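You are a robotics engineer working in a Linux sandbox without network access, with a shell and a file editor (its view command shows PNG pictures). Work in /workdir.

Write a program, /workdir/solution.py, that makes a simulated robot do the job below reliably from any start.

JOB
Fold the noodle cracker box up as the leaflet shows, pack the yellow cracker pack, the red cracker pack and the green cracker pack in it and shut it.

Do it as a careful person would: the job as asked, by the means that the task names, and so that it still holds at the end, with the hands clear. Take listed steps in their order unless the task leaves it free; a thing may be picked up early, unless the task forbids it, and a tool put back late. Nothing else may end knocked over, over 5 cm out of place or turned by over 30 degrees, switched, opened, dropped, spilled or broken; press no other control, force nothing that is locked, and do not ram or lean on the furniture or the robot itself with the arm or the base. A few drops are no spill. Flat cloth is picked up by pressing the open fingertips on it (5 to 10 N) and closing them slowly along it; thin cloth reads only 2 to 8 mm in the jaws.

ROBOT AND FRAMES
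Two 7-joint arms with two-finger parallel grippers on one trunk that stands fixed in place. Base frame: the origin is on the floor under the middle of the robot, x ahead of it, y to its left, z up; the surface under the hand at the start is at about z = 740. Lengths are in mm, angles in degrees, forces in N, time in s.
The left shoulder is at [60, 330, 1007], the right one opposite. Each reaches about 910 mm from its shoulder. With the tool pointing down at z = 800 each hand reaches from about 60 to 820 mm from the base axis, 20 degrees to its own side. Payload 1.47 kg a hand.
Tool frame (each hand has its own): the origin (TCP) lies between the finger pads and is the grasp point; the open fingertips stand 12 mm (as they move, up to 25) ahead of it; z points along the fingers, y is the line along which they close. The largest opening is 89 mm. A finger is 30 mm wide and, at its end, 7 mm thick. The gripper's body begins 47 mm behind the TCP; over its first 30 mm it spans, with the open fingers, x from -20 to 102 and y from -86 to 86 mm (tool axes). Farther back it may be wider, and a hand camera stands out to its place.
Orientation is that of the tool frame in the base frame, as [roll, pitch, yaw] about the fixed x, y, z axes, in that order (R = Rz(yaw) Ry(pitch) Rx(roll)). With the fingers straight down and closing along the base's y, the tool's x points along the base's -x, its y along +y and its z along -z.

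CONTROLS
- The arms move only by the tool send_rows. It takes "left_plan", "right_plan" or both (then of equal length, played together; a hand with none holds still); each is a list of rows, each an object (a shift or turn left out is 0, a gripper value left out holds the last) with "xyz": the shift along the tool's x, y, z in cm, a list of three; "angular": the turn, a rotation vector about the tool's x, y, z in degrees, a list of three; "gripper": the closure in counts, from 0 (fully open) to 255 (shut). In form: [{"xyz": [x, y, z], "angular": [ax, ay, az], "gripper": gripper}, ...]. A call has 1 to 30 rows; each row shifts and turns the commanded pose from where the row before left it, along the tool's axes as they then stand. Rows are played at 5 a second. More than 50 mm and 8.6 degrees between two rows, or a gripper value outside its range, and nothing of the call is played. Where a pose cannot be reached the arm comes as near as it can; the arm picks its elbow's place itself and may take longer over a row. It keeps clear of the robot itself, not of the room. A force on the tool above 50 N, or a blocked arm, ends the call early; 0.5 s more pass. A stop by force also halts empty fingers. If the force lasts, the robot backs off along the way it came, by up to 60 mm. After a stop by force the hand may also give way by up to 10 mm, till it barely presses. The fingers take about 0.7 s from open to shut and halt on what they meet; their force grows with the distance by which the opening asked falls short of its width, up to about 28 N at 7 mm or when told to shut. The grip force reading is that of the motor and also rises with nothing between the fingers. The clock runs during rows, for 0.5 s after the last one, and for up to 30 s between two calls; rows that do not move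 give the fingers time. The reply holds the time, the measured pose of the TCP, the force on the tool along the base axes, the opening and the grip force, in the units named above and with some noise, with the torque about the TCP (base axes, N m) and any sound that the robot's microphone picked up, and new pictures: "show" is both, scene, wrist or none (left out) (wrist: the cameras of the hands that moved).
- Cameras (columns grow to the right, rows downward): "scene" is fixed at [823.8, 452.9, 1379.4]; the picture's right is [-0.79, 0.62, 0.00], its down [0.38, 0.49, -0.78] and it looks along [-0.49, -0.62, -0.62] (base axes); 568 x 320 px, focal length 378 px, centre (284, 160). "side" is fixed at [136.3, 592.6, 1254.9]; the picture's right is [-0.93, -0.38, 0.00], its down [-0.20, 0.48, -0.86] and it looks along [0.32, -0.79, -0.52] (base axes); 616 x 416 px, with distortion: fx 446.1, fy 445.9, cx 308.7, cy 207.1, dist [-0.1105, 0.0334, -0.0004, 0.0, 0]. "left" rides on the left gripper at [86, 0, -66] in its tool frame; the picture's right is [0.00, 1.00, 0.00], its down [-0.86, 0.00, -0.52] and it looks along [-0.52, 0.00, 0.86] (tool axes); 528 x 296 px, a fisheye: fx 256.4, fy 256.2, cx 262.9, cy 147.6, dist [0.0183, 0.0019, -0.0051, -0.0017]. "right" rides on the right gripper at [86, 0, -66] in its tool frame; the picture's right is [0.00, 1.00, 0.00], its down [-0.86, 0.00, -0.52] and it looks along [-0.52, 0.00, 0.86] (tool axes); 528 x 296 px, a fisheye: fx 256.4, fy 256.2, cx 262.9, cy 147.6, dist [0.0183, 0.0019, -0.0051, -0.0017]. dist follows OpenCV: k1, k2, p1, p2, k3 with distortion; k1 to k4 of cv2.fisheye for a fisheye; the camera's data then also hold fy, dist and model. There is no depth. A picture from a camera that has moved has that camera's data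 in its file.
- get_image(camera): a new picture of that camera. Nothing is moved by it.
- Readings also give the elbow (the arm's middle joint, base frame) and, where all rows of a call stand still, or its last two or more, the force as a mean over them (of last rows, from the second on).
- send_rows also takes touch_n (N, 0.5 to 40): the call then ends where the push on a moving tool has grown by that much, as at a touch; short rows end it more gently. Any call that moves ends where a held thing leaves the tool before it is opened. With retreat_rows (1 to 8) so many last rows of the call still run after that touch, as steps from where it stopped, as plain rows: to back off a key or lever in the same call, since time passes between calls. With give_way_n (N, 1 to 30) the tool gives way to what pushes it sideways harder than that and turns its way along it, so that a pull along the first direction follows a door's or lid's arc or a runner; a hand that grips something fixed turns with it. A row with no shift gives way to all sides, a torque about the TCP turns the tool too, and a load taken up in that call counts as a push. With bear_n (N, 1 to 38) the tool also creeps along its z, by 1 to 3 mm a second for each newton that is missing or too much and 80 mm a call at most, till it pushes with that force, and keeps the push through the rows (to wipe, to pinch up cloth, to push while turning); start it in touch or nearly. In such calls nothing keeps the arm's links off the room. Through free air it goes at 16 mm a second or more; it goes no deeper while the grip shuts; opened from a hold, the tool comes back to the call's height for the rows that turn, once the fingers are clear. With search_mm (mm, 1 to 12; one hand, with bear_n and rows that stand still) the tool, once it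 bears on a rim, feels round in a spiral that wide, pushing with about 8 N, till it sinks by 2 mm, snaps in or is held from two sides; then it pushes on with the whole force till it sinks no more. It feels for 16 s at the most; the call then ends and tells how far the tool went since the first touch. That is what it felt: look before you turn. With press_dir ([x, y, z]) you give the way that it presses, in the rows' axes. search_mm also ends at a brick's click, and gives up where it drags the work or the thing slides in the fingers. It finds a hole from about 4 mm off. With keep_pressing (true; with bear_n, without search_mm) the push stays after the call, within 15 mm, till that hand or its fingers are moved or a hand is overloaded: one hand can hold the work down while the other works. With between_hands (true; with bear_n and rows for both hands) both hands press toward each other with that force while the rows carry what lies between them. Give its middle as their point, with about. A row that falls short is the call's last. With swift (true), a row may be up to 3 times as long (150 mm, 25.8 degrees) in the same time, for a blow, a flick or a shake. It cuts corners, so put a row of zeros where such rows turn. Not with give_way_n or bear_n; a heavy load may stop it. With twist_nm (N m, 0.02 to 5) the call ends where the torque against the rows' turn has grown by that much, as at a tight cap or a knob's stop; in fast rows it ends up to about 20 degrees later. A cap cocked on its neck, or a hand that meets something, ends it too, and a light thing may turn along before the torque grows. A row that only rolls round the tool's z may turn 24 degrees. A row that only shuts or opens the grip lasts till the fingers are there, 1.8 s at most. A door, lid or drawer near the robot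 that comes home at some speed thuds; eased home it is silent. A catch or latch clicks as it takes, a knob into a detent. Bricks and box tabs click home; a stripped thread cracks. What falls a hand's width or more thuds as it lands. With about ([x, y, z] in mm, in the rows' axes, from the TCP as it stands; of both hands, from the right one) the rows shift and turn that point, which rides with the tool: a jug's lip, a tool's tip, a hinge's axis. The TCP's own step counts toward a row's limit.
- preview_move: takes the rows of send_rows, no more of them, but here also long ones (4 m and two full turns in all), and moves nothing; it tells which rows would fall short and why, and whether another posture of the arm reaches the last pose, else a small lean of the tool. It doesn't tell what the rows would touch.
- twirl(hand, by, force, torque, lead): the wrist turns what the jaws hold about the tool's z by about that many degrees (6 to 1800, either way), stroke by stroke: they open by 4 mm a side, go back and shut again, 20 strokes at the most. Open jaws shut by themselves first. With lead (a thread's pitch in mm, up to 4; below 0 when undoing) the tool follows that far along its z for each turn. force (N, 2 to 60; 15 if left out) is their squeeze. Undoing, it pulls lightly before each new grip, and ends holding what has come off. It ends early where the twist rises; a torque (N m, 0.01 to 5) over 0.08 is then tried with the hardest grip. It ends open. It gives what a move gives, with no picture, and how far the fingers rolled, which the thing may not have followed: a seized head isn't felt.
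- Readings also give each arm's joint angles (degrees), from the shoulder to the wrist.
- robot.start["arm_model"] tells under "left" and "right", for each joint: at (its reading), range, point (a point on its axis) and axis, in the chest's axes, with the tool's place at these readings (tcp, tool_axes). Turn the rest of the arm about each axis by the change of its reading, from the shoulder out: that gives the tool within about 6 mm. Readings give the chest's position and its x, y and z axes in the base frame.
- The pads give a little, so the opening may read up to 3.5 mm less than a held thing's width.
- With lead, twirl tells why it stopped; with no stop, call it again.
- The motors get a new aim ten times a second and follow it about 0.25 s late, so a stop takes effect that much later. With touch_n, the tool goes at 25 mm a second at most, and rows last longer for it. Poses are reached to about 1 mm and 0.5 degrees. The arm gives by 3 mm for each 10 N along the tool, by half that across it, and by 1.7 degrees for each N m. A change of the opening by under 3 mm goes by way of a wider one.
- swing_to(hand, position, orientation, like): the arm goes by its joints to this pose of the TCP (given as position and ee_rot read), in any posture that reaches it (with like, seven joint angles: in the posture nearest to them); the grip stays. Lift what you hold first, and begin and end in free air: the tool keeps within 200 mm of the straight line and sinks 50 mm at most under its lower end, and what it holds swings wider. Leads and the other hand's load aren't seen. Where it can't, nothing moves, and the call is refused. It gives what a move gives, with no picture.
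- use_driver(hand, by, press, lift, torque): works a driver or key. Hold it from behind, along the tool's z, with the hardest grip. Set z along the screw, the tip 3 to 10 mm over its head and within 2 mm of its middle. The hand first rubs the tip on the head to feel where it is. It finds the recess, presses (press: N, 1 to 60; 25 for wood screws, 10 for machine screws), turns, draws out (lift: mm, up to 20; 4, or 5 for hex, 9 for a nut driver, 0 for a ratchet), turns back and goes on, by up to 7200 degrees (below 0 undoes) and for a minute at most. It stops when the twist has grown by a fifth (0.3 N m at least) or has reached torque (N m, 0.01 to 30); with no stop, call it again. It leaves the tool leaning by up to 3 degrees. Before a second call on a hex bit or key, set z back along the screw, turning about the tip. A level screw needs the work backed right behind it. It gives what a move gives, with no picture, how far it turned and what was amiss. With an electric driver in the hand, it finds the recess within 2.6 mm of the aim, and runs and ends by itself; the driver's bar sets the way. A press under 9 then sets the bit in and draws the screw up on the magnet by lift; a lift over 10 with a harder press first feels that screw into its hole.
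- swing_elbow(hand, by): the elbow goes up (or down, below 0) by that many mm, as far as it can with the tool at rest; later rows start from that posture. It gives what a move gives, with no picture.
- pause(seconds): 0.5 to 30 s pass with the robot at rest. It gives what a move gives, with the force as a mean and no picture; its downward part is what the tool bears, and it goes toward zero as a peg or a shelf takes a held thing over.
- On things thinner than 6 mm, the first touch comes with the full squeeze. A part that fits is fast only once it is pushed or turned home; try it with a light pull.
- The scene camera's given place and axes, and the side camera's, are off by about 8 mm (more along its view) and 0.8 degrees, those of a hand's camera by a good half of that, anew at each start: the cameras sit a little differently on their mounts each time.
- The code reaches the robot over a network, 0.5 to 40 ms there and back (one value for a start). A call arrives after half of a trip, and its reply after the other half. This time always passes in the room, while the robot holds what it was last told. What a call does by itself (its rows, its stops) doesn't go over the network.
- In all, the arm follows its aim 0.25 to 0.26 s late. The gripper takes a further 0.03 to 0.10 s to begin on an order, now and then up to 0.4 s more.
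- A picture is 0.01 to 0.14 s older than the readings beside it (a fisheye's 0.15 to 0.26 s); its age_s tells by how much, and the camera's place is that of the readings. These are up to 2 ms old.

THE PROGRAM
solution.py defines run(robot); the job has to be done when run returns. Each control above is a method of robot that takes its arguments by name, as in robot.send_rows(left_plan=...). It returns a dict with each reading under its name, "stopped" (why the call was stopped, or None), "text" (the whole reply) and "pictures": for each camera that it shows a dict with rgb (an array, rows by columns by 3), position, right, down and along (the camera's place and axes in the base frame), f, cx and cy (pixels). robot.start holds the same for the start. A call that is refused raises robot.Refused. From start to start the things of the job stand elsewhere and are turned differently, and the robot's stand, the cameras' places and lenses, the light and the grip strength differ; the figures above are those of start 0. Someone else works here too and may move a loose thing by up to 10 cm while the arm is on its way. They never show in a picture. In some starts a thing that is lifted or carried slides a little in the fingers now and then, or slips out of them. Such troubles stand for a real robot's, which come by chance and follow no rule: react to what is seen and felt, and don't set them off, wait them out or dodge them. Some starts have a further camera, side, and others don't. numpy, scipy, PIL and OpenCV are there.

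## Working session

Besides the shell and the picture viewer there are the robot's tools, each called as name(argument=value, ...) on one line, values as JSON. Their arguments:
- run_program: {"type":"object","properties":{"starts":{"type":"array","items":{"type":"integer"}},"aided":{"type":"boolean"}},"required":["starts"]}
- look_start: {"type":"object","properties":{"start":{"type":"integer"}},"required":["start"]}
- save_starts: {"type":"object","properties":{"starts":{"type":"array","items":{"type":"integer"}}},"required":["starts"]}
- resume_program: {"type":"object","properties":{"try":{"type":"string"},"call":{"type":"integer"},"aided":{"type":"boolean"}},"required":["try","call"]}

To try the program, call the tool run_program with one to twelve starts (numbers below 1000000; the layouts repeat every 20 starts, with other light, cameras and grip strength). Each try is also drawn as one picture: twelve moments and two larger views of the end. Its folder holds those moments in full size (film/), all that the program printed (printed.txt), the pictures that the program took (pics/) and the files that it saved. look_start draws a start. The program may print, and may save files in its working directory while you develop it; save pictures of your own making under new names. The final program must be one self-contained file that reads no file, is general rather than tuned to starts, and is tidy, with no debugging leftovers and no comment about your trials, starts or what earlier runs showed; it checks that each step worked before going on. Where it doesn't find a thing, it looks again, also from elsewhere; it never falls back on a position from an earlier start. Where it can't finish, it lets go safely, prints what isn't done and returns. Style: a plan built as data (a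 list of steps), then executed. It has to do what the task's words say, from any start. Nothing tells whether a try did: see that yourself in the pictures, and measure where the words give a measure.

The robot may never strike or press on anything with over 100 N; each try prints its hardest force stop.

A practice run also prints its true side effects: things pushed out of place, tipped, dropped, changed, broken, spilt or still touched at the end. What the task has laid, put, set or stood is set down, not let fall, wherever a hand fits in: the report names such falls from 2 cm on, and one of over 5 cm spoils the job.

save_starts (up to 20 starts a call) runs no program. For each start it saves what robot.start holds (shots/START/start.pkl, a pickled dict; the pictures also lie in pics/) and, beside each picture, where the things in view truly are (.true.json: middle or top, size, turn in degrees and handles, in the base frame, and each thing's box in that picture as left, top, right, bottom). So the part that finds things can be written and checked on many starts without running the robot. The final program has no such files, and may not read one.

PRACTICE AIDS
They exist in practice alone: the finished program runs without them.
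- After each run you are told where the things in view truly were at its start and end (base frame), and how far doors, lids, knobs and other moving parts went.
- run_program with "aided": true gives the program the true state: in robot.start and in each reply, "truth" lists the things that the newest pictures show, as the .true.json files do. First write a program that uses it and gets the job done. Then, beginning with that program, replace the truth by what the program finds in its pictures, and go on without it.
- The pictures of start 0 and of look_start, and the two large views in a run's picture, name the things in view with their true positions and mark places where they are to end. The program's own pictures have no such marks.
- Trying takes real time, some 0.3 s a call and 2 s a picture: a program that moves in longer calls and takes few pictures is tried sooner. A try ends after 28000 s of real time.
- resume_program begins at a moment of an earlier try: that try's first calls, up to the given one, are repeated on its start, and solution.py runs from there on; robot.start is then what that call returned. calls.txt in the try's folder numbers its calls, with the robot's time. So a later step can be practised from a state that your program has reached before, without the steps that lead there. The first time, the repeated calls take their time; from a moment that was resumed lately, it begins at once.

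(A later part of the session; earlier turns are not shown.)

```bash
cd /workdir && sed -n 1,330p src/f_job.py
```

```text
# --------------------------------------------------------------- the job

# Places of the middle of the box at which both hands reach what they have to: x, heading.
WORK_X, WORK_HEADING = 385, 5
SHUTTING_PLACE = (372, 35)
PACK_Y = -5

SURVEY = {
    'left': (down(300, 210, 310, 180), [27, -41, 0, 134, 0, 87, -153]),
    'right': (down(290, -200, 310, 180), [29, -42, 0, 135, 0, 87, -150]),
}
PACK_LOOKOUTS = [(300, 210, 310, 180), (430, 130, 290, 180), (420, 150, 290, 0), (440, 0, 290, -90)]
BLANK_LOOKOUTS = [(290, -200, 310, 180), (380, -260, 300, 180), (400, -300, 300, -90)]
CALIBRATION = {
    'right': [(0, -120, 190, 90), (50, -110, 190, 0), (10, -170, 170, -70), (-60, -150, 210, -140)],
    'left': [(-80, 30, 210, -170), (-30, 20, 200, -90), (30, 50, 170, 0), (-30, 60, 170, 80)],
}
LID_LOOKOUT = down(-165, -110, 240, 165)
LOCKED_FRONT = {'near side': 91, 'far side': 91, 'near front ear': 90, 'far front ear': 90,
                'front wall': 90, 'wall top': 84, 'inner wall': 96}


def check(condition, complaint):
    if not condition:
        raise Trouble(complaint)


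def side_of(name):
    return -1 if name.startswith('near') else 1


def front_pad(y, z, lean, width):
    """The left hand astride the front wall, the end of its outer pad at y and z."""
    return pad_pose(vec(40, y, z), ori(0, (0, lean)), width, -Y)


def on_lid(back_wall, lid, along, inside):
    """The point so far along the lid and so far off its inner face, at these folds."""
    slope = back_wall + lid
    return vec(0, -FRONT_Y - WALL * cos(back_wall) - along * cos(slope) + inside * sin(slope),
               CARD / 2 + WALL * sin(back_wall) + along * sin(slope) + inside * cos(slope))


class Job:
    """What is known of the box and the packs, and the steps that work on them."""

    def __init__(self, robot):
        self.arms = Arms(robot)
        self.mounts = dict.fromkeys(HANDS)
        self.folds = dict.fromkeys(PANELS, 0.0)
        self.loose = set()      # the folds that may change by themselves
        self.station = None     # where the box ought to be
        self.holding = None     # how a hand holds the box now
        self.locked = False
        self.headroom = 100
        self.packs = {}

    # ---- looking

    def view(self, hand):
        return self.arms.view(hand, self.mounts[hand])

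    def in_base(self, x, y, height, camera):
        return self.arms.from_base(down(x, y, self.arms.frame.origin[2] + height, camera))

    def find_box(self, hand, lookout, *unsure):
        """Find the box and its loose folds anew; the unsure ones may have any angle."""
        self.loose.update(unsure)
        for higher in (0, 50, 100):
            self.arms.travel(hand, shifted(lookout, Z * higher), self.headroom, settle=1)
            loose = sorted(self.loose)
            fit = measure_box(self.view(hand), self.arms.frame, self.folds, loose, unsure)
            if fit.share > 0.5 and fit.count > 40:
                self.arms.frame = fit.frame
                self.folds.update({name: fit.folds[name] for name, doubt in zip(loose, fit.doubt[3:])
                                   if doubt < 4 or name in unsure})
                return
        raise Trouble('the box is not to be seen')

    def look(self, hand, lookout, *unsure):
        self.find_box(hand, lookout, *unsure)
        check(self.arms.frame.gap(self.station) < 45, 'the box has been moved')

    def check_fold(self, name, least):
        check(self.folds[name] >= least, f'the {name} stands at {self.folds[name]:.0f} degrees only')

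    def search_packs(self, colours):
        """Look over the whole table, from one lookout after the other."""
        missing = list(colours)
        for lookout in PACK_LOOKOUTS:
            self.arms.travel('left', self.in_base(*lookout), 250, settle=1)
            view = self.view('left')
            for colour in list(missing):
                place = find_pack(view, colour, vec(450, 80, self.arms.frame.origin[2]), 330)
                if place:
                    self.packs[colour] = place
                    missing.remove(colour)
            if not missing:
                return
        raise Trouble(f'the {missing[0]} pack is not to be seen')

    def see_pack(self, view, colour, reach):
        """Find a pack anew near its last place, on the table or in the box."""
        place = find_pack(view, colour, self.packs[colour].origin, reach)
        if place:
            x, y, z = self.arms.frame.from_base(place.origin)
            floor = CARD if abs(x) < SIDE_X and abs(y) < FRONT_Y else 0
            self.packs[colour] = fit_pack(view, colour, place.moved(0, 0, floor - z, 0))[0]
        return bool(place)

    # ---- holding

    def let_go(self):
        """Open what pinches, and raise both hands clear of the box."""
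        self.holding = None
        for hand in ('right', 'left'):
            if 1.5 < self.arms.width(hand) < 26 and self.arms.aimed(hand).tip[2] < self.headroom:
                self.arms.grip(hand, 28)
            self.arms.rise(hand, self.arms.aimed(hand).tip[2] + 30 * self.arms.pressing(hand))
            self.arms.rise(hand, self.headroom)

    def clear_hands(self):
        """Take the hands apart, and only then turn them."""
        self.let_go()
        ways = {}
        for hand, x, y, camera in (('left', 0, 130, 0), ('right', -20, -220, -90)):
            cameras = azimuth_and_lean(self.arms.aimed(hand).axes)[0], camera
            ways[hand] = [down(x, y, max(150, self.headroom), c) for c in cameras]
        self.arms.move(ways)
        self.arms.resync(*HANDS)

    def hold_down(self, hold, lookout, *unsure):
        """Have one hand press the board to the table while the other looks from its lookout."""
        arms, hand = self.arms, hold.hand
        if self.holding != hold or not arms.pressing(hand):
            self.clear_hands()
            arms.travel(OTHER[hand], lookout, self.headroom)
            pose = down(hold.x, hold.y, 0, hold.camera, 0, hold.lean)
            pose = at_height(pose, CARD + 5 + abs(pose.axes[2, :2]) @ (14.5, 5))
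            arms.travel(hand, at_height(pose, 65), self.headroom)
            check(arms.go(hand, pose, touch=8), 'something is in the way of the holding hand')
            arms.reach(hand, pose)
            arms.keep_pressing(hand, 24)
            self.holding = hold
        self.look(OTHER[hand], lookout, *unsure)
        check(arms.pressing(hand) and np.linalg.norm(arms.actual(hand).tip[:2] - hold[1:3]) < 16,
              'the holding hand is not in its place')

    def pinch_front(self, x=0, lean=0):
        """Have the left hand hold the box by its finished front wall."""
        if self.holding == x:
            return
        self.clear_hands()
        self.find_box('left', down(x + 30, 110, 135, 0, 30))
        pose = down(x, 83, 27 if self.headroom > 200 else 18, 0, 28, (lean, 0))
        self.arms.reach('left', at_height(pose, 62))
        check(self.arms.go('left', pose, touch=8), 'the fingers do not fit over the front wall')
        self.arms.grip('left', 6.5, settle=3)
        self.arms.resync('left')
        check(7.3 < self.arms.width('left') < 15, 'the front wall is not in the fingers')
        self.holding = x

    def pinch_side(self):
        """Have the left hand hold the box by its near side, which stands."""
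        self.clear_hands()
        pose = down(-SIDE_X, 20, 22, 90, 44)
        self.arms.travel('left', at_height(pose, 62), self.headroom)
        check(self.arms.go('left', pose, touch=8), 'the fingers do not fit over the side')
        self.arms.grip('left', 0, settle=3)
        check(self.arms.width('left') > 1.5, 'the side is not in the fingers')

    # ---- moving the box

    def move_box(self):
        """Bring the box to its station."""
        for _ in range(3):
            if self.arms.frame.gap(self.station) < 12:
                return
            if self.locked:
                self.pinch_front()
                self.carry_box()
            elif self.folds['near side'] > 60:
                self.pinch_side()
                self.carry_box()
            else:
                self.slide_blank()
        check(self.arms.frame.gap(self.station) < 25, 'the box cannot be brought to its place')

    def slide_blank(self):
        """Catch the flat blank by two notches in its outline, and slide it along the table.

        The right hand feels for the table.  The left one hovers: its notch may lie beyond the edge.
        """
        arms, heights = self.arms, dict.fromkeys(HANDS, 3.0)

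        def notches(gap, lift=0):
            return {'left': [down(-113 - gap, 149.7 + gap, heights['left'] + lift, 0)],
                    'right': [down(127 + 2 * gap, -154.2 - gap, heights['right'] + lift, 126.6)]}

        self.let_go()
        arms.move(notches(10, self.headroom))
        arms.move(notches(10, 5), step=25, settle=1)
        arms.resync(*HANDS)
        for _ in range(8):
            arms.move(notches(10), step=2)
            missing, table = 4 - arms.force('right')[2], arms.actual('right').tip[2]
            above = arms.actual('left').tip[2] - table - 0.6 - max(arms.force('left')[2] - 1, 0) / 2.2
            if missing < 1.5 and abs(above) < 0.6:
                break
            heights['right'] -= missing / 2.2
            heights['left'] -= above + missing / 2.2 * (missing > 3)
            check(max(arms.force(hand)[2] for hand in HANDS) < 14, 'a finger stands on the blank')
        check(missing < 1.5 and abs(table) < 2, 'the fingertips do not find the table')
        arms.move(notches(-1.5), step=4)
        start = arms.frame
        shift, turned = self.station.origin - start.origin, wrap(self.station.heading - start.heading)
        ways = {hand: [] for hand in HANDS}
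        for part in np.linspace(0, 1, 7)[1:]:
            arms.frame = start.moved(*shift[:2] * part, 0, turned * part)
            for hand, (pose,) in notches(-1.5).items():
                ways[hand].append(arms.to_base(pose))
        arms.move({hand: map(arms.from_base, way) for hand, way in ways.items()}, step=10, sweep=2.5)
        arms.move(notches(1, 4), step=4)
        arms.move(notches(1, self.headroom))
        arms.resync(*HANDS)
        arms.travel('left', down(0, 130, 150, 0), self.headroom)
        self.find_box('right', down(0, -120, 190, 90))

    def carry_box(self):
        """Take the box to its station with the left hand, which pinches a wall."""
        pose, self.arms.frame = self.arms.aimed('left'), Frame(
            *self.station.origin[:2], self.arms.frame.origin[2], self.station.heading)
        self.arms.go('left', pose, step=15, sweep=3)
        self.let_go()
        self.find_box('left', down(30, 110, 135, 0, 30))

    def free_y(self, front):
        """How far to the left the box may stand with this much room before the packs."""
        axes = Frame(WORK_X, 0, 0, WORK_HEADING)
        rim = [(x, y, 0) for x in np.linspace(-62, 62, 9) for y in (-26, 26)]
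        points = axes.from_base(np.vstack([pack.to_base(rim) for pack in self.packs.values()]))
        return min(points[abs(points[:, 0]) < 125, 1], default=1000) - front

    def set_station(self, x, y):
        self.station = Frame(x, y, self.arms.frame.origin[2], WORK_HEADING)
        self.move_box()

    # ---- the steps

    def survey(self):
        self.arms.frame = Frame(0, 0, TABLE, 0)
        for hand, (pose, joints) in SURVEY.items():
            self.arms.swing(hand, pose, joints)
        self.search_packs(PACK_COLOURS)
        for lookout in BLANK_LOOKOUTS:
            self.arms.travel('right', self.in_base(*lookout), 250, settle=1)
            view = self.view('right')
            frame = search_box(view, Frame(430, -180, TABLE, 0), self.folds, 240, range(0, 360, 6))
            fit = measure_box(view, frame, self.folds, (), ())
            if fit.share > 0.5 and fit.count > 100:
                self.arms.frame = Frame(*fit.frame.origin, wrap(fit.frame.heading))
                return
        raise Trouble('the blank is not to be seen')

    def place_blank(self):
        self.set_station(WORK_X, np.clip(self.free_y(226), -240, -100))

    def calibrate(self):
        """The flat blank, seen from several sides, tells how each camera sits on its hand."""
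        views = []
        self.arms.travel('left', down(0, 130, 150, 0), self.headroom)
        for hand, lookouts in CALIBRATION.items():
            for lookout in lookouts:
                self.arms.travel(hand, down(*lookout), self.headroom, settle=1)
                views.append(self.view(hand))
            self.clear_hands()
        mounts = {hand: np.zeros(6) for hand in HANDS}
        fit = fit_box(views, self.arms.frame, self.folds, (), mounts, (14, 9, 6, 4, 2.5, 2.5, 2))
        check(fit.share > 0.75, 'the pictures of the blank do not agree')
        self.mounts, self.arms.frame = mounts, fit.frame

    def fold_panel(self, name):
        """Lift a panel that lies on the table, and crease it."""
        lift, hinge = LIFTS[name], Hinge(self.arms, name)
        lookout = down(*(hinge.point + hinge.out * 25)[:2], 125, lift.camera, 70)
        self.hold_down(lift.hold, lookout, *self.loose & {name})
        angle = self.folds[name] if self.folds[name] > 20 else 0
        for tries in range(4):
            if angle > 6:
                break
            check(tries < 3, f'the {name} does not come up')
            self.folds[name] = angle = hinge.pry()
            self.hold_down(lift.hold, lookout)
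        self.loose.add(name)
        hinge.stand_up(angle)
        hinge.fold_over()
        self.folds[name] = 0.56 * lift.overfold
        ears = [ear for ear, panel in PANELS.items() if panel.parent == name]
        self.folds.update(dict.fromkeys(ears, -37))
        self.loose.update(ears)
        self.look(hinge.hand, lookout, name)
        self.check_fold(name, lift.least)

    def fold_ear(self, name):
        """One finger backs the side wall while the other sweeps the ear round and squeezes it."""
        sign, end = side_of(name), PANELS[name].out
        hand, lookout = 'left' if end[1] > 0 else 'right', down(sign * 85 - 21, end[1] * 140, 125, 0, 60)
        if hand == 'left':
            self.hold_down(FLOOR_HOLD, lookout)
        else:
            self.pinch_front()
            self.look(hand, lookout)
        wall = np.clip(self.folds[PANELS[name].parent], 80, 92)
        up, inward = vec(sign * cos(wall), 0, sin(wall)), vec(-sign * sin(wall), 0, cos(wall))
        backing = vec(sign * SIDE_X, 0, CARD / 2) + end * (EAR_Y - 25)

        def pose(angle, width, height, gap=0, tilt=4):
            pad = backing - inward * (2 + gap + 15 * cos(angle)) + up * height
            across = end * cos(angle) + (inward * cos(tilt) + up * sin(tilt)) * sin(angle)
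            return Pose(pad + across * width / 2,
                        ori(sign * end[1] * angle, (sign * (90 - wall + tilt), 0)), width)

        self.arms.reach(hand, pose(-50, 58, 85, 5), pose(-50, 58, 60, 5))
        self.arms.go(hand, pose(-50, 58, 12, 5), pose(-25, 56, 10, 3), pose(0, 57, 8), pose(20, 58, 8),
                     pose(45, 56, 8), pose(70, 44, 14), pose(90, 14, 20, -1, 0), step=12, settle=3)
        self.arms.go(hand, pose(90, 18, 40, 1, 0), pose(90, 18, 85, 1, 0), step=20)
        self.folds[name] = 87
        self.look(hand, lookout, name)
        self.check_fold(name, 72)
```

```bash
cd /workdir && sed -n 330,640p src/f_job.py; cat src/g_plan.py
```

```text
        self.check_fold(name, 72)

    def raise_front_wall(self):
        """Pull the front wall up by the inner wall, which stands on it like a handle."""
        lookout = down(20, 150, 125, 0, 60)
        self.hold_down(FLOOR_HOLD, lookout)

        def pose(angle, width):
            lean, radius = angle / 3, INNER_Y - FRONT_Y
            return down(0, FRONT_Y + radius * cos(angle) - 18 * sin(lean),
                        CARD / 2 + radius * sin(angle) + 18 * cos(lean), 0, width, (0, -lean))

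        self.arms.reach('left', down(0, 150, 75, 0, 60), down(0, 148, 19.5, 0, 60), step=20)
        self.arms.go('left', pose(0, 30), pose(0, 0), step=4, settle=2)
        check(self.arms.width('left') > 1.5, 'the inner wall is not in the fingers')
        self.arms.go('left', *[pose(angle, 0) for angle in (10, 20, 30, 40, 50, 60, 45, 30)],
                     pose(30, 70), step=8, settle=2)
        self.folds.update({'front wall': 24, 'inner wall': 67})
        self.look('left', lookout, 'front wall')
        self.check_fold('front wall', 12)

    def square_side(self, name):
        """Push a side wall upright, so that the inner wall can pass over its ear."""
        out = X * side_of(name)

        def pose(reach, height):
            return pad_pose(out * (SIDE_X + reach) + (0, 40, height), ori(90, 3 * out[:2]), 60, -out)

        self.arms.travel('left', pose(22, 90), self.headroom)
        self.arms.go('left', pose(22, 34), pose(4, 34), pose(-2, 34), step=12, settle=2)
        self.arms.go('left', pose(15, 34), pose(15, 90), step=20)

    def roll_inner_wall(self):
        """The outer finger holds the front wall up; the inner one takes the inner wall round."""
        arms, angle, radius = self.arms, self.folds['front wall'], INNER_Y - FRONT_Y
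        behind = FRONT_Y + radius * cos(angle) + 10
        low = min(radius * sin(angle) - 6, 36)
        arms.travel('left', front_pad(behind + 2, 75, 3, 70), self.headroom)
        arms.reach('left', front_pad(behind, low, 3, 70), step=15)
        way = [front_pad(FRONT_Y + radius * cos(t), radius * sin(t) - 9, 3, 70)
               for t in (28, 36, 44, 52) if t > angle]
        arms.go('left', *way, front_pad(min(108, behind), 37, 3, 70), front_pad(90.5, 36, 3, 70),
                front_pad(91.5, 36, 52, 70), step=8)
        for height, lean, width in ((36.3, 49, 46.5), (39.4, 40, 40.8), (39.9, 28, 37.5), (36.7, 16, 34.2),
                                    (31, 6, 30.9), (26, 0, 27.5), (21, 0, 22), (18, 0, 17), (17, 0, 13.4)):
            arms.go('left', front_pad(89, height, lean, width), step=4, sweep=5)
            check(arms.force('left')[2] < 22, 'the inner wall jams on an ear')
        arms.go('left', front_pad(89, 16, 0, 10), front_pad(83, 16, 0, 0), settle=3)
        for height in (11, 10, 9, 8):
            arms.go('left', front_pad(83, height, 0, 0), step=2, settle=8)
            if arms.width('left') < 13:
                return
        raise Trouble('the inner wall does not close on the ears')

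    def press_tabs_home(self):
        """The right hand presses the wall top flat while the left one guides the inner wall."""
        arms, self.holding = self.arms, None
        arms.rise('right', 35)
        arms.rise('right', 95)
        arms.resync('left')
        guide = arms.aimed('left')
        thumb = down(-66, guide.tip[1] + 2.5, 56.5, 90, 0, (-18, 6))
        arms.go('right', down(-40, -110, 100, -90), down(-80, -90, 100, 90))
        arms.reach('right', shifted(thumb, (-14, -40, 45)), shifted(thumb, Z * 13))
        arms.go('right', thumb, step=3)
        arms.heard, depth = '', 0

        def press(width):
            nonlocal depth
            depth += np.clip((42 - np.linalg.norm(arms.force('right'))) / 5, -1, 3)
            arms.move({'left': [at_height(guide, max(guide.tip[2] - 0.8 * depth, 4))._replace(width=width)],
                       'right': [shifted(thumb, vec(-0.2, -0.3, -1) * depth)]}, step=2, settle=1)

        for width in [7.5] * 8 + [0] * 3 + [7.5] * 2:
            press(width)
            if 'click' in arms.heard:
                break
        for _ in range(3):
            press(13)
        arms.pause(2)
        arms.go('right', shifted(thumb, Z * 13), shifted(thumb, (-14, -40, 45)), down(-80, -110, 110, 90),
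                step=20)
        return 'click' in arms.heard

    def lock_front_wall(self):
        lookout = down(20, 150, 125, 0, 60)
        self.hold_down(FLOOR_HOLD, lookout, 'front wall')
        for name in ('near side', 'far side'):
            if self.folds[name] < 87:
                self.square_side(name)
        unlocked = {**self.folds, 'front wall': 52, 'wall top': 25, 'inner wall': 80}, set(self.loose)
        try:
            self.roll_inner_wall()
            clicked = self.press_tabs_home()
            self.let_go()
            self.folds.update(LOCKED_FRONT)
            self.loose -= set(LOCKED_FRONT)
            self.look('left', lookout, 'front wall')
            check(self.folds['front wall'] > (70 if clicked else 78), 'the tabs are not in their slots')
        except Trouble:
            self.folds, self.loose = unlocked
            raise
        self.folds.update(LOCKED_FRONT)
        self.loose -= set(LOCKED_FRONT)
        self.locked = True

    def make_room_for_lid(self):
        self.set_station(WORK_X + 7, np.clip(self.free_y(124), -140, -50))

    def raise_back_wall(self):
        """Swing the back wall up and crease the lid, holding them by the near wing."""
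        arms = self.arms
        self.pinch_front(52, 25)
        self.look('right', down(-105, -190, 130 if self.headroom < 200 else 230, 90, 70))

        def pose(back_wall, lid, width):
            tip = on_lid(back_wall, lid, 75, 16) - X * (LID_X + 8 * (width > 50))
            return Pose(tip, ori(90, (0, back_wall + lid - 45)), width)

        start = self.folds['back wall'], self.folds['lid']
        above = on_lid(*start, 75, 70) - on_lid(*start, 75, 16)
        arms.reach('right', shifted(pose(*start, 70), above), pose(*start, 70), step=20)
        arms.go('right', pose(*start, 30), pose(*start, 0), step=3, settle=3)
        check(arms.width('right') > 1.5, 'the wing is not in the fingers')
        self.headroom = 240
        self.folds.update({'back wall': 45, 'lid': 25})
        self.loose.update(('back wall', 'lid'))
        way = [pose(angle, start[1] * (90 - angle) / 90, 0) for angle in range(10, 91, 10) if angle > start[0]]
        arms.go('right', *way, step=12, settle=5)
        arms.go('right', *[pose(angle, 92 - angle, 0) for angle in (80, 70, 60, 50, 42, 36)],
                step=10, settle=10)
        arms.go('right', pose(42, 46, 0), pose(47, 30, 0), step=12)
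        arms.go('right', pose(47, 30, 30), pose(47, 30, 70), step=5, settle=2)
        arms.go('right', shifted(pose(47, 30, 70), (0, 45, 25)))
        self.let_go()
        self.look('right', LID_LOOKOUT, 'back wall', 'lid')
        self.check_fold('back wall', 25)
        self.check_fold('lid', 12)

    def over_pack(self, colour, height, width):
        """The left hand above a pack, its camera as nearly toward the box as the wrist allows."""
        pack = self.packs[colour]
        middle = outward('left', down(*pack.origin, 0))
        camera = min((c for c in (pack.heading, pack.heading + 180) if abs(wrap(c - middle)) < 160),
                     key=lambda c: abs(wrap(c + 100)))
        return self.arms.from_base(down(*pack.origin + Z * height, camera, width))

    def look_at_packs(self, colours):
        """The places of these packs in the box, as x, y and turn."""
        self.arms.travel('left', down(0, PACK_Y, 125, -90, 70), 110, settle=1)
        view, places = self.view('left'), []
        for colour in colours:
            check(self.see_pack(view, colour, 60), f'the {colour} pack does not lie in the box')
            x, y, _ = self.arms.frame.from_base(self.packs[colour].origin)
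            places.append((x, y, wrap(self.packs[colour].heading - self.arms.frame.heading - 90, 180)))
        return places

    def pick_pack(self, colour, grip):
        """Take a pack with the fingertips this high up its sides; gives the pose it was taken in."""
        arms, height = self.arms, 135
        for _ in range(6):
            expected = self.packs[colour]
            arms.travel('left', self.over_pack(colour, height, 62), 60, settle=1)
            if not self.see_pack(self.view('left'), colour, 120):
                self.search_packs([colour])
            if np.linalg.norm(self.packs[colour].origin - expected.origin) > 25:
                height = 135
            elif height > 60:
                height = 55
            else:
                break
        pose = self.over_pack(colour, grip, 62)
        arms.reach('left', at_height(pose, pose.tip[2] + 24))
        check(arms.go('left', pose, touch=6), f'the fingers do not fit over the {colour} pack')
        arms.grip('left', 44, settle=4)
        pose = arms.aimed('left')
        if not 47 < arms.width('left') < 56:
            arms.grip('left', 70)
            raise Trouble(f'the {colour} pack is not in the fingers')
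        return pose

    def set_down(self, pose):
        """Lower what the left hand holds till it lies, and let go of it."""
        arms = self.arms
        if not arms.go('left', shifted(pose, Z * 6), touch=8, carrying=True):
            check(arms.actual('left').tip[2] < pose.tip[2] + 14, 'the pack does not go in')
        arms.go('left', shifted(pose, -Z), step=2, touch=4, carrying=True)
        arms.grip('left', 57, settle=3)
        arms.rise('left', 70)

    def carry_pack(self, colour, taken, slot):
        """Carry the pack low, lift it over the wall, and see how it lies in the fingers."""
        arms = self.arms
        over, way = shifted(slot, Z * 53), [shifted(taken, Z * 27)]
        if taken.tip[1] > 215:
            part = (taken.tip[1] - 190) / (taken.tip[1] - slot.tip[1])
            way.append(over._replace(tip=way[0].tip + (slot.tip - taken.tip) * (part, part, 0)))
        arms.go('left', *way, at_height(way[-1], over.tip[2]), over, step=25, settle=1, carrying=True)
        check(arms.width('left') > 47, f'the {colour} pack has slipped out')
        arms.resync('left')
        expected = Frame(*arms.frame.to_base((slot.tip[0], PACK_Y, CARD + 53)), arms.frame.heading + 90)
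        place, share = fit_pack(self.view('left'), colour, expected)
        if share > 0.6:
            slid = arms.frame.from_base(place.origin)[1] - PACK_Y
            slot = shifted(slot, -Y * slid)
        arms.go('left', at_height(slot, over.tip[2]), carrying=True)
        self.set_down(slot)

    def put_pack(self, colour, x):
        arms = self.arms
        self.clear_hands()
        self.look('left', down(30, 110, 135, 0, 62))
        grip = 11 if x == 0 else 7
        taken = self.pick_pack(colour, grip)
        try:
            self.carry_pack(colour, taken, down(x, PACK_Y, CARD + grip, -90, 44))
        except Trouble:
            if arms.width('left') > 47:
                arms.rise('left', taken.tip[2] + 62)
                arms.reach('left', at_height(taken, arms.aimed('left').tip[2]))
                self.set_down(taken)
            raise
        self.packs[colour] = Frame(*arms.frame.to_base((x, PACK_Y, CARD)), arms.frame.heading + 90)
        (at_x, at_y, turned), = self.look_at_packs([colour])
        check(abs(at_x - x) < 9 and abs(at_y - PACK_Y) < 7 and abs(turned) < 7,
              f'the {colour} pack lies askew')

    def spread_packs(self, *colours):
        """Open the fingers between two packs, to make room for the third."""
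        arms = self.arms
        self.look('left', down(30, 110, 135, 0, 62))
        places = self.look_at_packs(colours)
        pose = down(np.mean([x for x, _, _ in places]), PACK_Y, 14, -90)
        arms.reach('left', at_height(pose, 60), at_height(pose, 30))
        check(arms.go('left', pose, touch=8), 'the fingers do not fit between the packs')
        arms.go('left', *[down(0, PACK_Y, 14, -90, width) for width in (20, 35, 45, 52, 58)], settle=3)
        places = self.look_at_packs(colours)
        check(all(abs(x) > 60 for x, _, _ in places), 'the packs are not far enough apart')

    def bring_box_forward(self):
        self.set_station(*SHUTTING_PLACE)

    def tuck_wings(self):
        """Both hands squeeze the wings in, and take the lid down by them."""
        arms, start = self.arms, (self.folds['back wall'], self.folds['lid'])

        def both(*stages, **options):
            ways = {hand: [] for hand in HANDS}
            for back_wall, lid, x, inside, shift in stages:
                for hand, sign in zip(HANDS, (1, -1)):
                    tip = on_lid(back_wall, lid, 125, inside) + (sign * (x + 14.1), 0, -3.3) + shift
                    ways[hand].append(Pose(tip, ori(180, (sign * 13, 0)), 0))
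            arms.move(ways, **options)

        ahead = on_lid(*start, 125, 18)[1] + 60
        arms.travel('left', down(100, 60, self.headroom, 0), self.headroom)
        arms.travel('left', down(140, ahead + 10, 205, 180), 205)
        both((*start, 135, 18, (0, 55, 20)), settle=1)
        arms.resync(*HANDS)
        both((*start, 131, 18, 0), step=20)
        both((*start, 117, 18, 0), (*start, 107, 21, 0), (*start, 94.5, 23, 0), step=5, settle=2)
        check(arms.force('left')[0] > 2.5 and arms.force('right')[0] < -2.5, 'the wings are not between the hands')
        both(*[(back_wall, lid, 94.5, 23, Y * lead) for back_wall, lid, lead in (
            (42, 38, 0), (48, 50, 0), (57, 51, 0), (65, 52, 0), (74, 53, 0), (82, 54, 1),
            (90, 56, 2), (90, 64, 3), (90, 71, 3), (90, 78, 3)) if back_wall + lid > sum(start)], step=6)
        both((90, 78, 102, 23, Y * 3), (90, 78, 125, 23, (0, 3, 5)), (90, 78, 130, 23, (0, 3, 60)), step=10)
        self.folds.update({'back wall': 90, 'lid': 80, 'near wing': 89, 'far wing': 89,
                           'near back ear': 90, 'far back ear': 90})
        self.loose = {'back wall', 'lid'}
        arms.travel('left', down(100, 150, 200, 180), 200)

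    def shut_lid(self):
        arms, lookout = self.arms, down(-90, 10, 170, 180)
        self.clear_hands()
        self.look('right', LID_LOOKOUT, 'back wall', 'lid')
        if self.folds['back wall'] + self.folds['lid'] < 160:
            self.tuck_wings()
        self.headroom = 150
        self.look('right', lookout, 'lid')
        self.check_fold('lid', 68)
        arms.travel('right', down(-20, 45, 110, 180), self.headroom)
        check(arms.go('right', down(-20, 45, 49.5, 180), step=5, settle=5, touch=20)
              or arms.actual('right').tip[2] < 53, 'something keeps the lid from shutting')
        self.folds['lid'] = 90
        self.look('right', lookout, 'lid')
        self.check_fold('lid', 86)

    def firm_front_wall(self):
        """Press the wall top flat once more, since the fingers have held the box by it."""
        pose = down(0, FRONT_Y - 1, 57, 0)
        self.clear_hands()
        self.arms.reach('left', at_height(pose, 110), pose, step=20)
        self.arms.keep_pressing('left', 28)
        self.arms.pause(2)
        self.clear_hands()
        self.look('right', down(-90, 10, 170, 180), 'lid')
        self.check_fold('lid', 86)

# --------------------------------------------------------------- the plan

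PLAN = [
    ('find the blank and the packs', Job.survey),
    ('slide the blank to where both hands reach it', Job.place_blank),
    ('calibrate the hand cameras', Job.calibrate),
    ('fold up the near side', Job.fold_panel, 'near side'),
    ('fold up the far side', Job.fold_panel, 'far side'),
    ('turn in the far front ear', Job.fold_ear, 'far front ear'),
    ('turn in the near front ear', Job.fold_ear, 'near front ear'),
    ('crease the inner wall', Job.fold_panel, 'inner wall'),
    ('raise the front wall', Job.raise_front_wall),
    ('fold the inner wall over the ears and lock its tabs', Job.lock_front_wall),
    ('move the box to where both hands reach the lid', Job.make_room_for_lid),
    ('turn in the near back ear', Job.fold_ear, 'near back ear'),
    ('turn in the far back ear', Job.fold_ear, 'far back ear'),
    ('crease the far wing', Job.fold_panel, 'far wing'),
    ('crease the near wing', Job.fold_panel, 'near wing'),
    ('crease the flap', Job.fold_panel, 'flap'),
    ('raise the back wall and the lid', Job.raise_back_wall),
    ('pack the yellow pack', Job.put_pack, 'yellow', -40),
    ('pack the red pack', Job.put_pack, 'red', 40),
    ('make room between them', Job.spread_packs, 'yellow', 'red'),
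    ('pack the green pack', Job.put_pack, 'green', 0),
    ('move the box to where both hands reach the wings', Job.bring_box_forward),
    ('shut the lid with its wings and flap inside', Job.shut_lid),
    ('press the front wall firm', Job.firm_front_wall),
]
ATTEMPTS = 4


def attempt(job, goal, action, *arguments):
    """Do one step; after a trouble, let go, find the box again and start the step anew."""
    for tries in range(ATTEMPTS):
        try:
            if tries and job.station:
                job.clear_hands()
                job.find_box('left', down(30, 80, 190, 0, 60))
            if job.station and job.arms.frame.gap(job.station) > 30:
                job.move_box()
            action(job, *arguments)
            return True
        except Trouble as trouble:
            print(f'Could not {goal}: {trouble}.')
    return False


def run(robot):
    job, steps = Job(robot), list(PLAN)
    while steps and attempt(job, *steps[0]):
        steps.pop(0)
    try:
        job.let_go()
    except Trouble as trouble:
        print(f'Could not raise the hands: {trouble}.')
    print('Not done: ' + '; '.join(step[0] for step in steps) if steps else 'The box is packed and shut.')
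```

```bash
cd /workdir && cat dev/wrap.py dev/vt.py dev/dry.py dev/sub.py s.sh l.sh
```

```text
# ======================= development wrapper =======================
import pickle, sys, traceback, time
np.set_printoptions(suppress=True, precision=1, linewidth=250)
_LOG = open('log.txt', 'a')
def say(*a): _LOG.write(' '.join(map(str, a)) + '\n'); _LOG.flush()
_TN = {'right side':'near side','left side':'far side','right front ear':'near front ear','left front ear':'far front ear','front wall':'front wall','wall top':'wall top','inner wall':'inner wall','right back ear':'near back ear','left back ear':'far back ear','back wall':'back wall','lid':'lid','right lid wing':'near wing','left lid wing':'far wing','lid flap':'flap'}
_SH = dict(zip(_TN.values(), 'NS FS NFE FFE FW WT IW NBE FBE BW LID NW FWG FL'.split()))
class _D: n = 0; clock = 0; folds = {}; fresh = set(); frame = None; packs = {}; tilt = 0; views = []; job = None; states = {}; hist = []
def _take(rep):
    _D.clock = rep.get('clock', _D.clock); _D.fresh = set()
    for t in rep.get('truth') or []:
        n = t['name'].replace('noodle cracker box ', '')
        if n in _TN and 'now' in t: _D.folds[_TN[n]] = t['now']; _D.fresh.add(_TN[n])
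        if t['name'] == 'noodle cracker box': _D.frame = Frame(*t['centre'][:2], 740, t['yaw'] % 360 - 180); _D.tilt = t['tilt']
        if t['name'].endswith('cracker pack'): _D.packs[t['name'].split()[0]] = (Frame(*t['centre'][:2], t['centre'][2] - 10, t['yaw']), t['tilt'])
def _where():
    f = [s for s in traceback.extract_stack() if s.name not in ('move','go','reach','call','rise','grip','travel','pause','_where','send','<lambda>','both','view','_view','_find_box','press')]
    return f"{f[-1].name[:11]}:{f[-1].lineno}"
def _truth(a):
    if not _D.frame: return ''
    return f" box{a.frame.from_base(_D.frame.origin)[:2]}{wrap(_D.frame.heading - a.frame.heading):.0f}" + (f"/{_D.tilt}" if _D.tilt else '') + ' ' + ' '.join(f"{_SH[k]}{'=' if k in _D.fresh else '?'}{_D.folds[k]:.0f}" for k in _SH if abs(_D.folds.get(k, 0)) > 0.6 and not (_D.job.locked and k in LOCKED_FRONT and k != 'wall top'))
_call = Arms.call
def call(self, control, **kw):
    _call(self, control, **kw); _D.n += 1; r = self.reply; _take(r)
    hs = [h for h in HANDS if h + '_plan' in kw or kw.get('hand') == h] or HANDS
    line = f"{_D.n:3d} {_D.clock:4.0f} {_where():16s}" + ''.join(f" {h[0].upper()}{self.actual(h).tip} F{self.force(h)} w{self.width(h):.0f}" for h in hs) + _truth(self)
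    for h in hs:
        q = np.array(r[h + '_joint angles']); m = np.minimum(q - [-175,-116,-175,-3,-175,-95,-175], [175,118,175,181,175,178,175] - q)
        if m.min() < 4: line += f' {h[0]}j{m.argmin() + 1}={q[m.argmin()]}'
        if control == 'swing_elbow' or (q[1] < -44 and abs(q[2]) < 90) or abs(q[5]) < 9: line += f' {h[0]}q{q[:6].round().astype(int)}'
    for k in r:
        if 'out of reach' in k and control != 'swing_elbow': line += ' REACH ' + k[:5] + str(r[k])[:90]
    if r.get('stopped'): line += ' STOP' + r['stopped'][10:70]
    if r.get('heard'): line += ' HEARD ' + r['heard']
    if r['right_elbow'][1] < -490 or r['left_elbow'][1] > 520: line += f" ELBOW {r['left_elbow'][1]:.0f} {r['right_elbow'][1]:.0f}"
    if control == 'swing_elbow' and 'ELBOW' not in line: return
    say(line)
Arms.call = call
_view0 = Arms.view
class _R:
    def __init__(s, r): s.r = r; s.start = r.start; s.Refused = r.Refused
    def __getattr__(s, k): return getattr(s.r, k)
    def get_image(s, **kw):
        rep = s.r.get_image(**kw); _D.n += 1; _take(rep); return rep
def _view(self, hand, mount):
    v = _view0(self, hand, mount); j = _D.job
    p = dict(v.picture); p['rgb'] = cv2.imencode('.png', np.asarray(p['rgb']))[1]
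    T = lambda f: f and (*f.origin, f.heading)
    _D.views.append(dict(n=_D.n, where=_where(), hand=hand, picture=p, blobs=v.blobs, mount=mount, frame=T(self.frame), folds=dict(j.folds), loose=sorted(j.loose), tframe=T(_D.frame), tfolds=dict(_D.folds), fresh=set(_D.fresh), tpacks={c: (T(f), t) for c, (f, t) in _D.packs.items()}, packs={c: T(f) for c, f in j.packs.items()}))
    return v
Arms.view = _view
_measure = measure_box
def measure_box(view, frame, folds, loose, unsure):
    t0 = time.time(); fit = _measure(view, frame, folds, loose, unsure); _D.views[-1]['unsure'] = unsure
    try: return _judge(view, frame, fit, loose, unsure, t0)
    except Exception: say('!! wrapper', traceback.format_exc()); return fit
def _judge(view, frame, fit, loose, unsure, t0):
    line = f"  V{len(_D.views) - 1} {view.hand[0]} share {fit.share:.2f} n{fit.count} {time.time() - t0:.1f}s doubt{fit.doubt[:3]}"
    bad = False
    if _D.frame:
        e = _D.frame.from_base(fit.frame.origin)[:2]; a = wrap(fit.frame.heading - _D.frame.heading); line += f" err{e}{a:.1f}"
        bad = np.abs(e).max() > (4 if view.calibrated else 14) or abs(a) > 2.5 or fit.share <= 0.5
    for name, d in zip(loose, fit.doubt[3:]):
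        if d < 4 or name in unsure:
            t = _D.folds.get(name) if name in _D.fresh else None
            off = t is not None and abs(t - fit.folds[name]) > 7; bad |= off
            line += f" {_SH[name]}{'*' * (name in unsure)}{fit.folds[name]:.0f}" + (f"({t:.0f})" if t is not None else '') + '!' * bool(off)
    say(line + ' BAD' * bool(bad))
    if bad and CRUTCH:
        return Fit(Frame(*_D.frame.origin[:2], frame.origin[2], _D.frame.heading), {**fit.folds, **{k: _D.folds[k] for k in _D.fresh}}, np.zeros(len(fit.doubt)), 1, 100)
    return fit
_fit_pack = fit_pack; _depth = [0]
_find_pack = find_pack
def _pack_line(tag, colour, f, extra=''):
    t = _D.packs.get(colour)
    say(f"  V{len(_D.views) - 1} {tag} {colour} " + ('none' if not f else f"at{_D.job.arms.frame.from_base(f.origin)}" + (f" err{t[0].from_base(f.origin)}{wrap(f.heading - t[0].heading, 180):.1f} tilt{t[1]}" if t else '')) + extra)
def find_pack(view, colour, middle, reach):
    _depth[0] += 1; f = _find_pack(view, colour, middle, reach); _depth[0] -= 1
    if not f or reach > 200: _pack_line('find', colour, f)
    return f
def fit_pack(view, colour, frame):
    f, s = _fit_pack(view, colour, frame)
    if not _depth[0]: _pack_line('fit', colour, f, f' share {s:.2f}')
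    return f, s
def _state(j):
    T = lambda f: f and (*f.origin, f.heading)
    return dict(mounts=j.mounts, folds=dict(j.folds), loose=set(j.loose), station=T(j.station), holding=j.holding and tuple(j.holding) if isinstance(j.holding, tuple) else j.holding, locked=j.locked, headroom=j.headroom, packs={c: T(f) for c, f in j.packs.items()}, frame=T(j.arms.frame), aim={h: tuple(p) for h, p in j.arms.aim.items()}, pos=j.arms.reply['left_position'], q=j.arms.reply['right_joint angles'], n=_D.n, tfolds=dict(_D.folds))
def _restore(j, s):
    F = lambda t: t and Frame(*t)
    j.mounts, j.folds, j.loose, j.station, j.locked, j.headroom = s['mounts'], s['folds'], s['loose'], F(s['station']), s['locked'], s['headroom']
    j.holding = Hold(*s['holding']) if isinstance(s['holding'], tuple) else s['holding']
    j.packs = {c: F(t) for c, t in s['packs'].items()}; j.arms.frame = F(s['frame']); j.arms.aim = {h: Pose(*p) for h, p in s['aim'].items()}; _D.n = s['n']; _D.folds.update(s['tfolds'])
def _save(): pickle.dump(dict(views=_D.views, states=_D.states), open('log.pkl', 'wb'))
_init = Job.__init__
def _job_init(self, robot):
    _init(self, _R(robot)); _D.job = self; _take(robot.start)
    if robot.start['clock'] > 1:
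        import glob
        best = min(((np.abs(np.subtract(s['pos'], robot.start['left_position'])).sum() + np.abs(np.subtract(s['q'], robot.start['right_joint angles'])).sum(), k, i, s)
                    for i, f in enumerate(sorted(glob.glob(f'/workdir/runs/{RESUME}*/log.pkl'))) for k, s in pickle.load(open(f, 'rb'))['states'].items() if abs(s['clock'] - robot.start['clock']) < 8), key=lambda t: t[:3])
        _restore(self, best[3]); _take(robot.start); say('resumed at step', best[1], 'mismatch', best[0])
        PLAN[:] = [s for s in PLAN if _ALL.index(s) >= best[1]]
Job.__init__ = _job_init
_ALL = list(PLAN); PLAN[:] = PLAN[:LAST + 1]
_attempt = attempt
def attempt(job, goal, *rest):
    k = [s[0] for s in _ALL].index(goal); _D.states[k] = dict(_state(job), clock=_D.clock); _save()
    say(f"## {k} {goal} call {_D.n} t {_D.clock:.0f} frame {job.arms.frame.origin} {job.arms.frame.heading:.1f}" + _truth(job.arms))
    return _attempt(job, goal, *rest)
_print = print
def print(*a): say('!!', *a)
_run = run
def run(robot):
    try: _run(robot)
    except Exception: say('!! CRASH', traceback.format_exc())
    try:
        j = _D.job; _D.states[LAST + 1] = dict(_state(j), clock=_D.clock); _save()
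        say('## end', f'{_D.clock:.0f}', _truth(j.arms), {c: (j.arms.frame.from_base(f.origin), t) for c, (f, t) in _D.packs.items()}, 'mounts', j.mounts)
    except Exception: say('!! CRASH', traceback.format_exc())
import sys,pickle,glob,time
exec(''.join(open('/workdir/src/'+f).read() for f in ('a_geom.py','b_model.py','c_vision.py')))
np.set_printoptions(suppress=True,precision=2,linewidth=200)
def load(run):
    "views of runs/<run>: dicts with view, F (believed frame), T (true frame), tf (true folds)"
    out=pickle.load(open(glob.glob(f'/workdir/runs/{run}')[0]+'/log.pkl','rb'))['views']
    for i,d in enumerate(out):
        p=dict(d['picture']); p['rgb']=cv2.imdecode(p['rgb'],1); d['view']=View(d['hand'],p,d['blobs'],d['mount']); d['i']=i; d['run']=run
        d['F']=Frame(*d['frame']); d['T']=d['tframe'] and Frame(*d['tframe'][:2],d['frame'][2],d['tframe'][3]); d['tf']={**d['folds'],**d['tfolds']}
    return out
def draw(v,fr,folds,sc=1.5,text='',dots=True):
    im=cv2.resize(v.picture['rgb'],None,fx=sc,fy=sc,interpolation=cv2.INTER_CUBIC)
    pa,lo,px,no=visible_edges(v,fr,folds)
    if len(px) and dots:
        off,c=v.find_steps(v.green,px,no,2.5)
        for p,o,k in zip(px,off,c): cv2.circle(im,tuple(int(round(a*4)) for a in (p+0.5)*sc-0.5),5,(0,255,0) if abs(o)<1.2 and k>0.12 else (255,0,0),-1,cv2.LINE_AA,2)
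    cv2.putText(im,text,(5,18),0,0.6,(0,255,255),2)
    return im
def sheet(ims,k=2):
    while len(ims)%k: ims.append(ims[0]*0)
    cv2.imwrite('/workdir/pics/v.png',np.vstack([np.hstack(ims[i:i+k]) for i in range(0,len(ims),k)])[...,::-1])
def show(*items,sc=1.4,k=2,dots=True):
    ims=[]; C={}
    for run,i in items:
        d=C.setdefault(run,None) or load(run); C[run]=d; d=d[i]
        f=fit_box([d['view']],d['T'],d['tf'],(),reaches=(4,2.5,2.5))
        ims.append(draw(d['view'],f.frame,d['tf'],sc,f'{run} V{i}',dots))
    sheet(ims,k)
import sys,glob,pickle,json,os,traceback
os.chdir('/tmp')
B={}; exec(open('/workdir/dev/base.py').read(),B)
exec('\n'.join(open(f).read() for f in sorted(glob.glob('/workdir/src/*.py'))))
np.set_printoptions(suppress=True,precision=0,linewidth=200)
S=int(sys.argv[1]); st=pickle.load(open(f'/workdir/shots/{S}/start.pkl','rb'))
T={}
for f in glob.glob(f'/workdir/shots/{S}/pics/*.true.json'):
    d=json.load(open(f)); d=d if isinstance(d,list) else d.get('things',d)
    for t in d: T[t['name']]=t
class Fake:
    class Refused(Exception): pass
    def __init__(s):
        s.start=st; s.p={h:vec(*st[h+'_position']) for h in HANDS}; s.R={h:B['Rrpy'](st[h+'_ee_rot']) for h in HANDS}; s.w={h:88.6 for h in HANDS}; s.t=0; s.press=set(); s.n=0; s.pics=0
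        s.kin={h:B['Kin'](st['arm_model'][h],vec(*st['chest position'])) for h in HANDS}; s.said=set(); s.goal=''; s.rr={}
    def rep(s):
        s.n+=1; r={'stopped':None,'clock':s.t,'heard':'click'}
        for h in HANDS:
            r.update({h+'_position':list(s.p[h]),h+'_ee_rot':B['rpy'](s.R[h]),h+'_grip_width':s.w[h],h+"_wrist_force":[0,0,4], h+"_elbow":SHOULDER[h]})
            if h in s.press: r[h+'_still pressing with']=24
        return r
    def chk(s,h):
        q,e=s.kin[h].ik(s.p[h],s.R[h]); rng=s.kin[h].rng; m=np.minimum(q-rng[:,0],rng[:,1]-q); key=(s.goal,h)
        r=np.linalg.norm(s.kin[h].fk(q)[2][5]-s.kin[h].pt[0]); s.rr.setdefault(h,[]).append(r)
        if (e>1 or m.min()<2 or abs(q[5])<9) and key not in s.said: s.said.add(key); print('   IK',s.goal,h,s.p[h],'err',round(e,1),q)
        w={k:s.p[k]-s.R[k][:,2]*200 for k in HANDS}; d=np.linalg.norm(w['left']-w['right'])
        if d<138 and (s.goal,'d') not in s.said: s.said.add((s.goal,'d')); print('   close',s.goal,round(d))
    def send_rows(s,left_plan=None,right_plan=None,**kw):
        for h,pl in (('left',left_plan),('right',right_plan)):
            if pl is None: continue
            assert 1<=len(pl)<=30; s.press.discard(h); json.dumps(pl)
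            for i,r in enumerate(pl):
                x=vec(*r.get('xyz',(0,0,0)))*10; a=vec(*r.get('angular',(0,0,0))); assert np.linalg.norm(x)<=50 and np.linalg.norm(a)<=8.6,(x,a)
                s.p[h]=s.p[h]+s.R[h]@x; s.R[h]=s.R[h]@turn(a)
                if 'gripper' in r: s.w[h]=52 if r['gripper']==128 else 88.7-0.348*r['gripper']
                if i%4==3 or i==len(pl)-1: s.chk(h)
            if kw.get('keep_pressing'): s.press.add(h)
        s.t+=0.5+0.2*len(left_plan or right_plan); return s.rep()
    def swing_to(s,hand,position,orientation,like): s.p[hand]=vec(*position); s.R[hand]=B['Rrpy'](orientation); return s.rep()
    def pause(s,seconds): s.t+=seconds; return s.rep()
    def get_image(s,camera): s.pics+=1; return {'pictures':{camera:st['pictures'][camera]}}
R=Fake(); J=[]
def check(c,m):
    if not c: print('      (check)',m)
b=T['noodle cracker box']
search_box=lambda v,f,*a:Frame(*b['centre'][:2],740,b['yaw']%360-180)
fit_box=lambda v,f,folds,*a:Fit(f,folds,np.zeros(9),1,200)
def measure_box(v,f,folds,loose,unsure):
    folds=dict(folds)
    if 'pry' in J: J.remove('pry')
    return Fit(f,folds,np.zeros(3+len(loose)),1,200)
_pry=Hinge.pry
def pry(s): _pry(s); return 15
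Hinge.pry=pry; Hinge.push=lambda s:15
def find_pack(v,c,m,r):
    t=T.get(c+' cracker pack'); return job.packs.get(c) or Frame(*t['centre'][:2],740,t['yaw'])
fit_pack=lambda v,c,f:(f,1)
job=Job(R)
for goal,act,*a in PLAN:
    R.goal=goal[:28]; t=R.t; act(job,*a)
    x={h:(round(min(v)),round(max(v))) for h,v in R.rr.items() if min(v)<160 or max(v)>630}; R.rr={}
    if x: print(f'{R.t-t:5.0f}s',goal,x)
print(S,'time',round(R.t),'calls',R.n,'pics',R.pics)
H='/workdir/src/e_hinge.py'; J='/workdir/src/f_job.py'; A='/workdir/src/d_arms.py'; C='/workdir/src/c_vision.py'; P='/workdir/src/g_plan.py'; M='/workdir/src/b_model.py'; W='/workdir/dev/wrap.py'
def sub(p,a,b):
    s=open(p).read(); assert s.count(a)>=1,(p,a); open(p,'w').write(s.replace(a,b))
def body(p,name,new):
    import re
    s=open(p).read(); m=re.search(r'^( *)def '+name+r'\(.*?(?=^\1(?:def |# ----|@)|^(?:def|class|# ---)|\Z)',s,re.S|re.M); assert m,name
    old=m.group(0); tail=old[len(old.rstrip('\n')):]
    open(p,'w').write(s.replace(old,new.strip('\n')+tail if new else ''))
#!/bin/bash
# ./s.sh RUN : troubles, stops and bad fits of each start
for d in runs/$1_start*; do echo "=== $d: $(grep '^## [0-9]' $d/log.txt | tail -1 | cut -c1-70)"; grep -E '^!!|STOP|REACH|BAD|Error' $d/log.txt | sed -E 's/ (NS|FS|NFE|FFE|NBE|FBE)[=?]-?[0-9]+//g; s/  +/ /g' | cut -c1-${2:-190}; done
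#!/bin/bash
# ./l.sh RUN_startS STEP [DROP-regex] : log of one step
awk -v k="$2" '/^## /{on=($2==k)} on' runs/$1/log.txt | sed -E "s/ (${3:-ZZZ})[=?]-?[0-9]+//g; s/  +/ /g; s/\[ /[/g" | cut -c1-170
```

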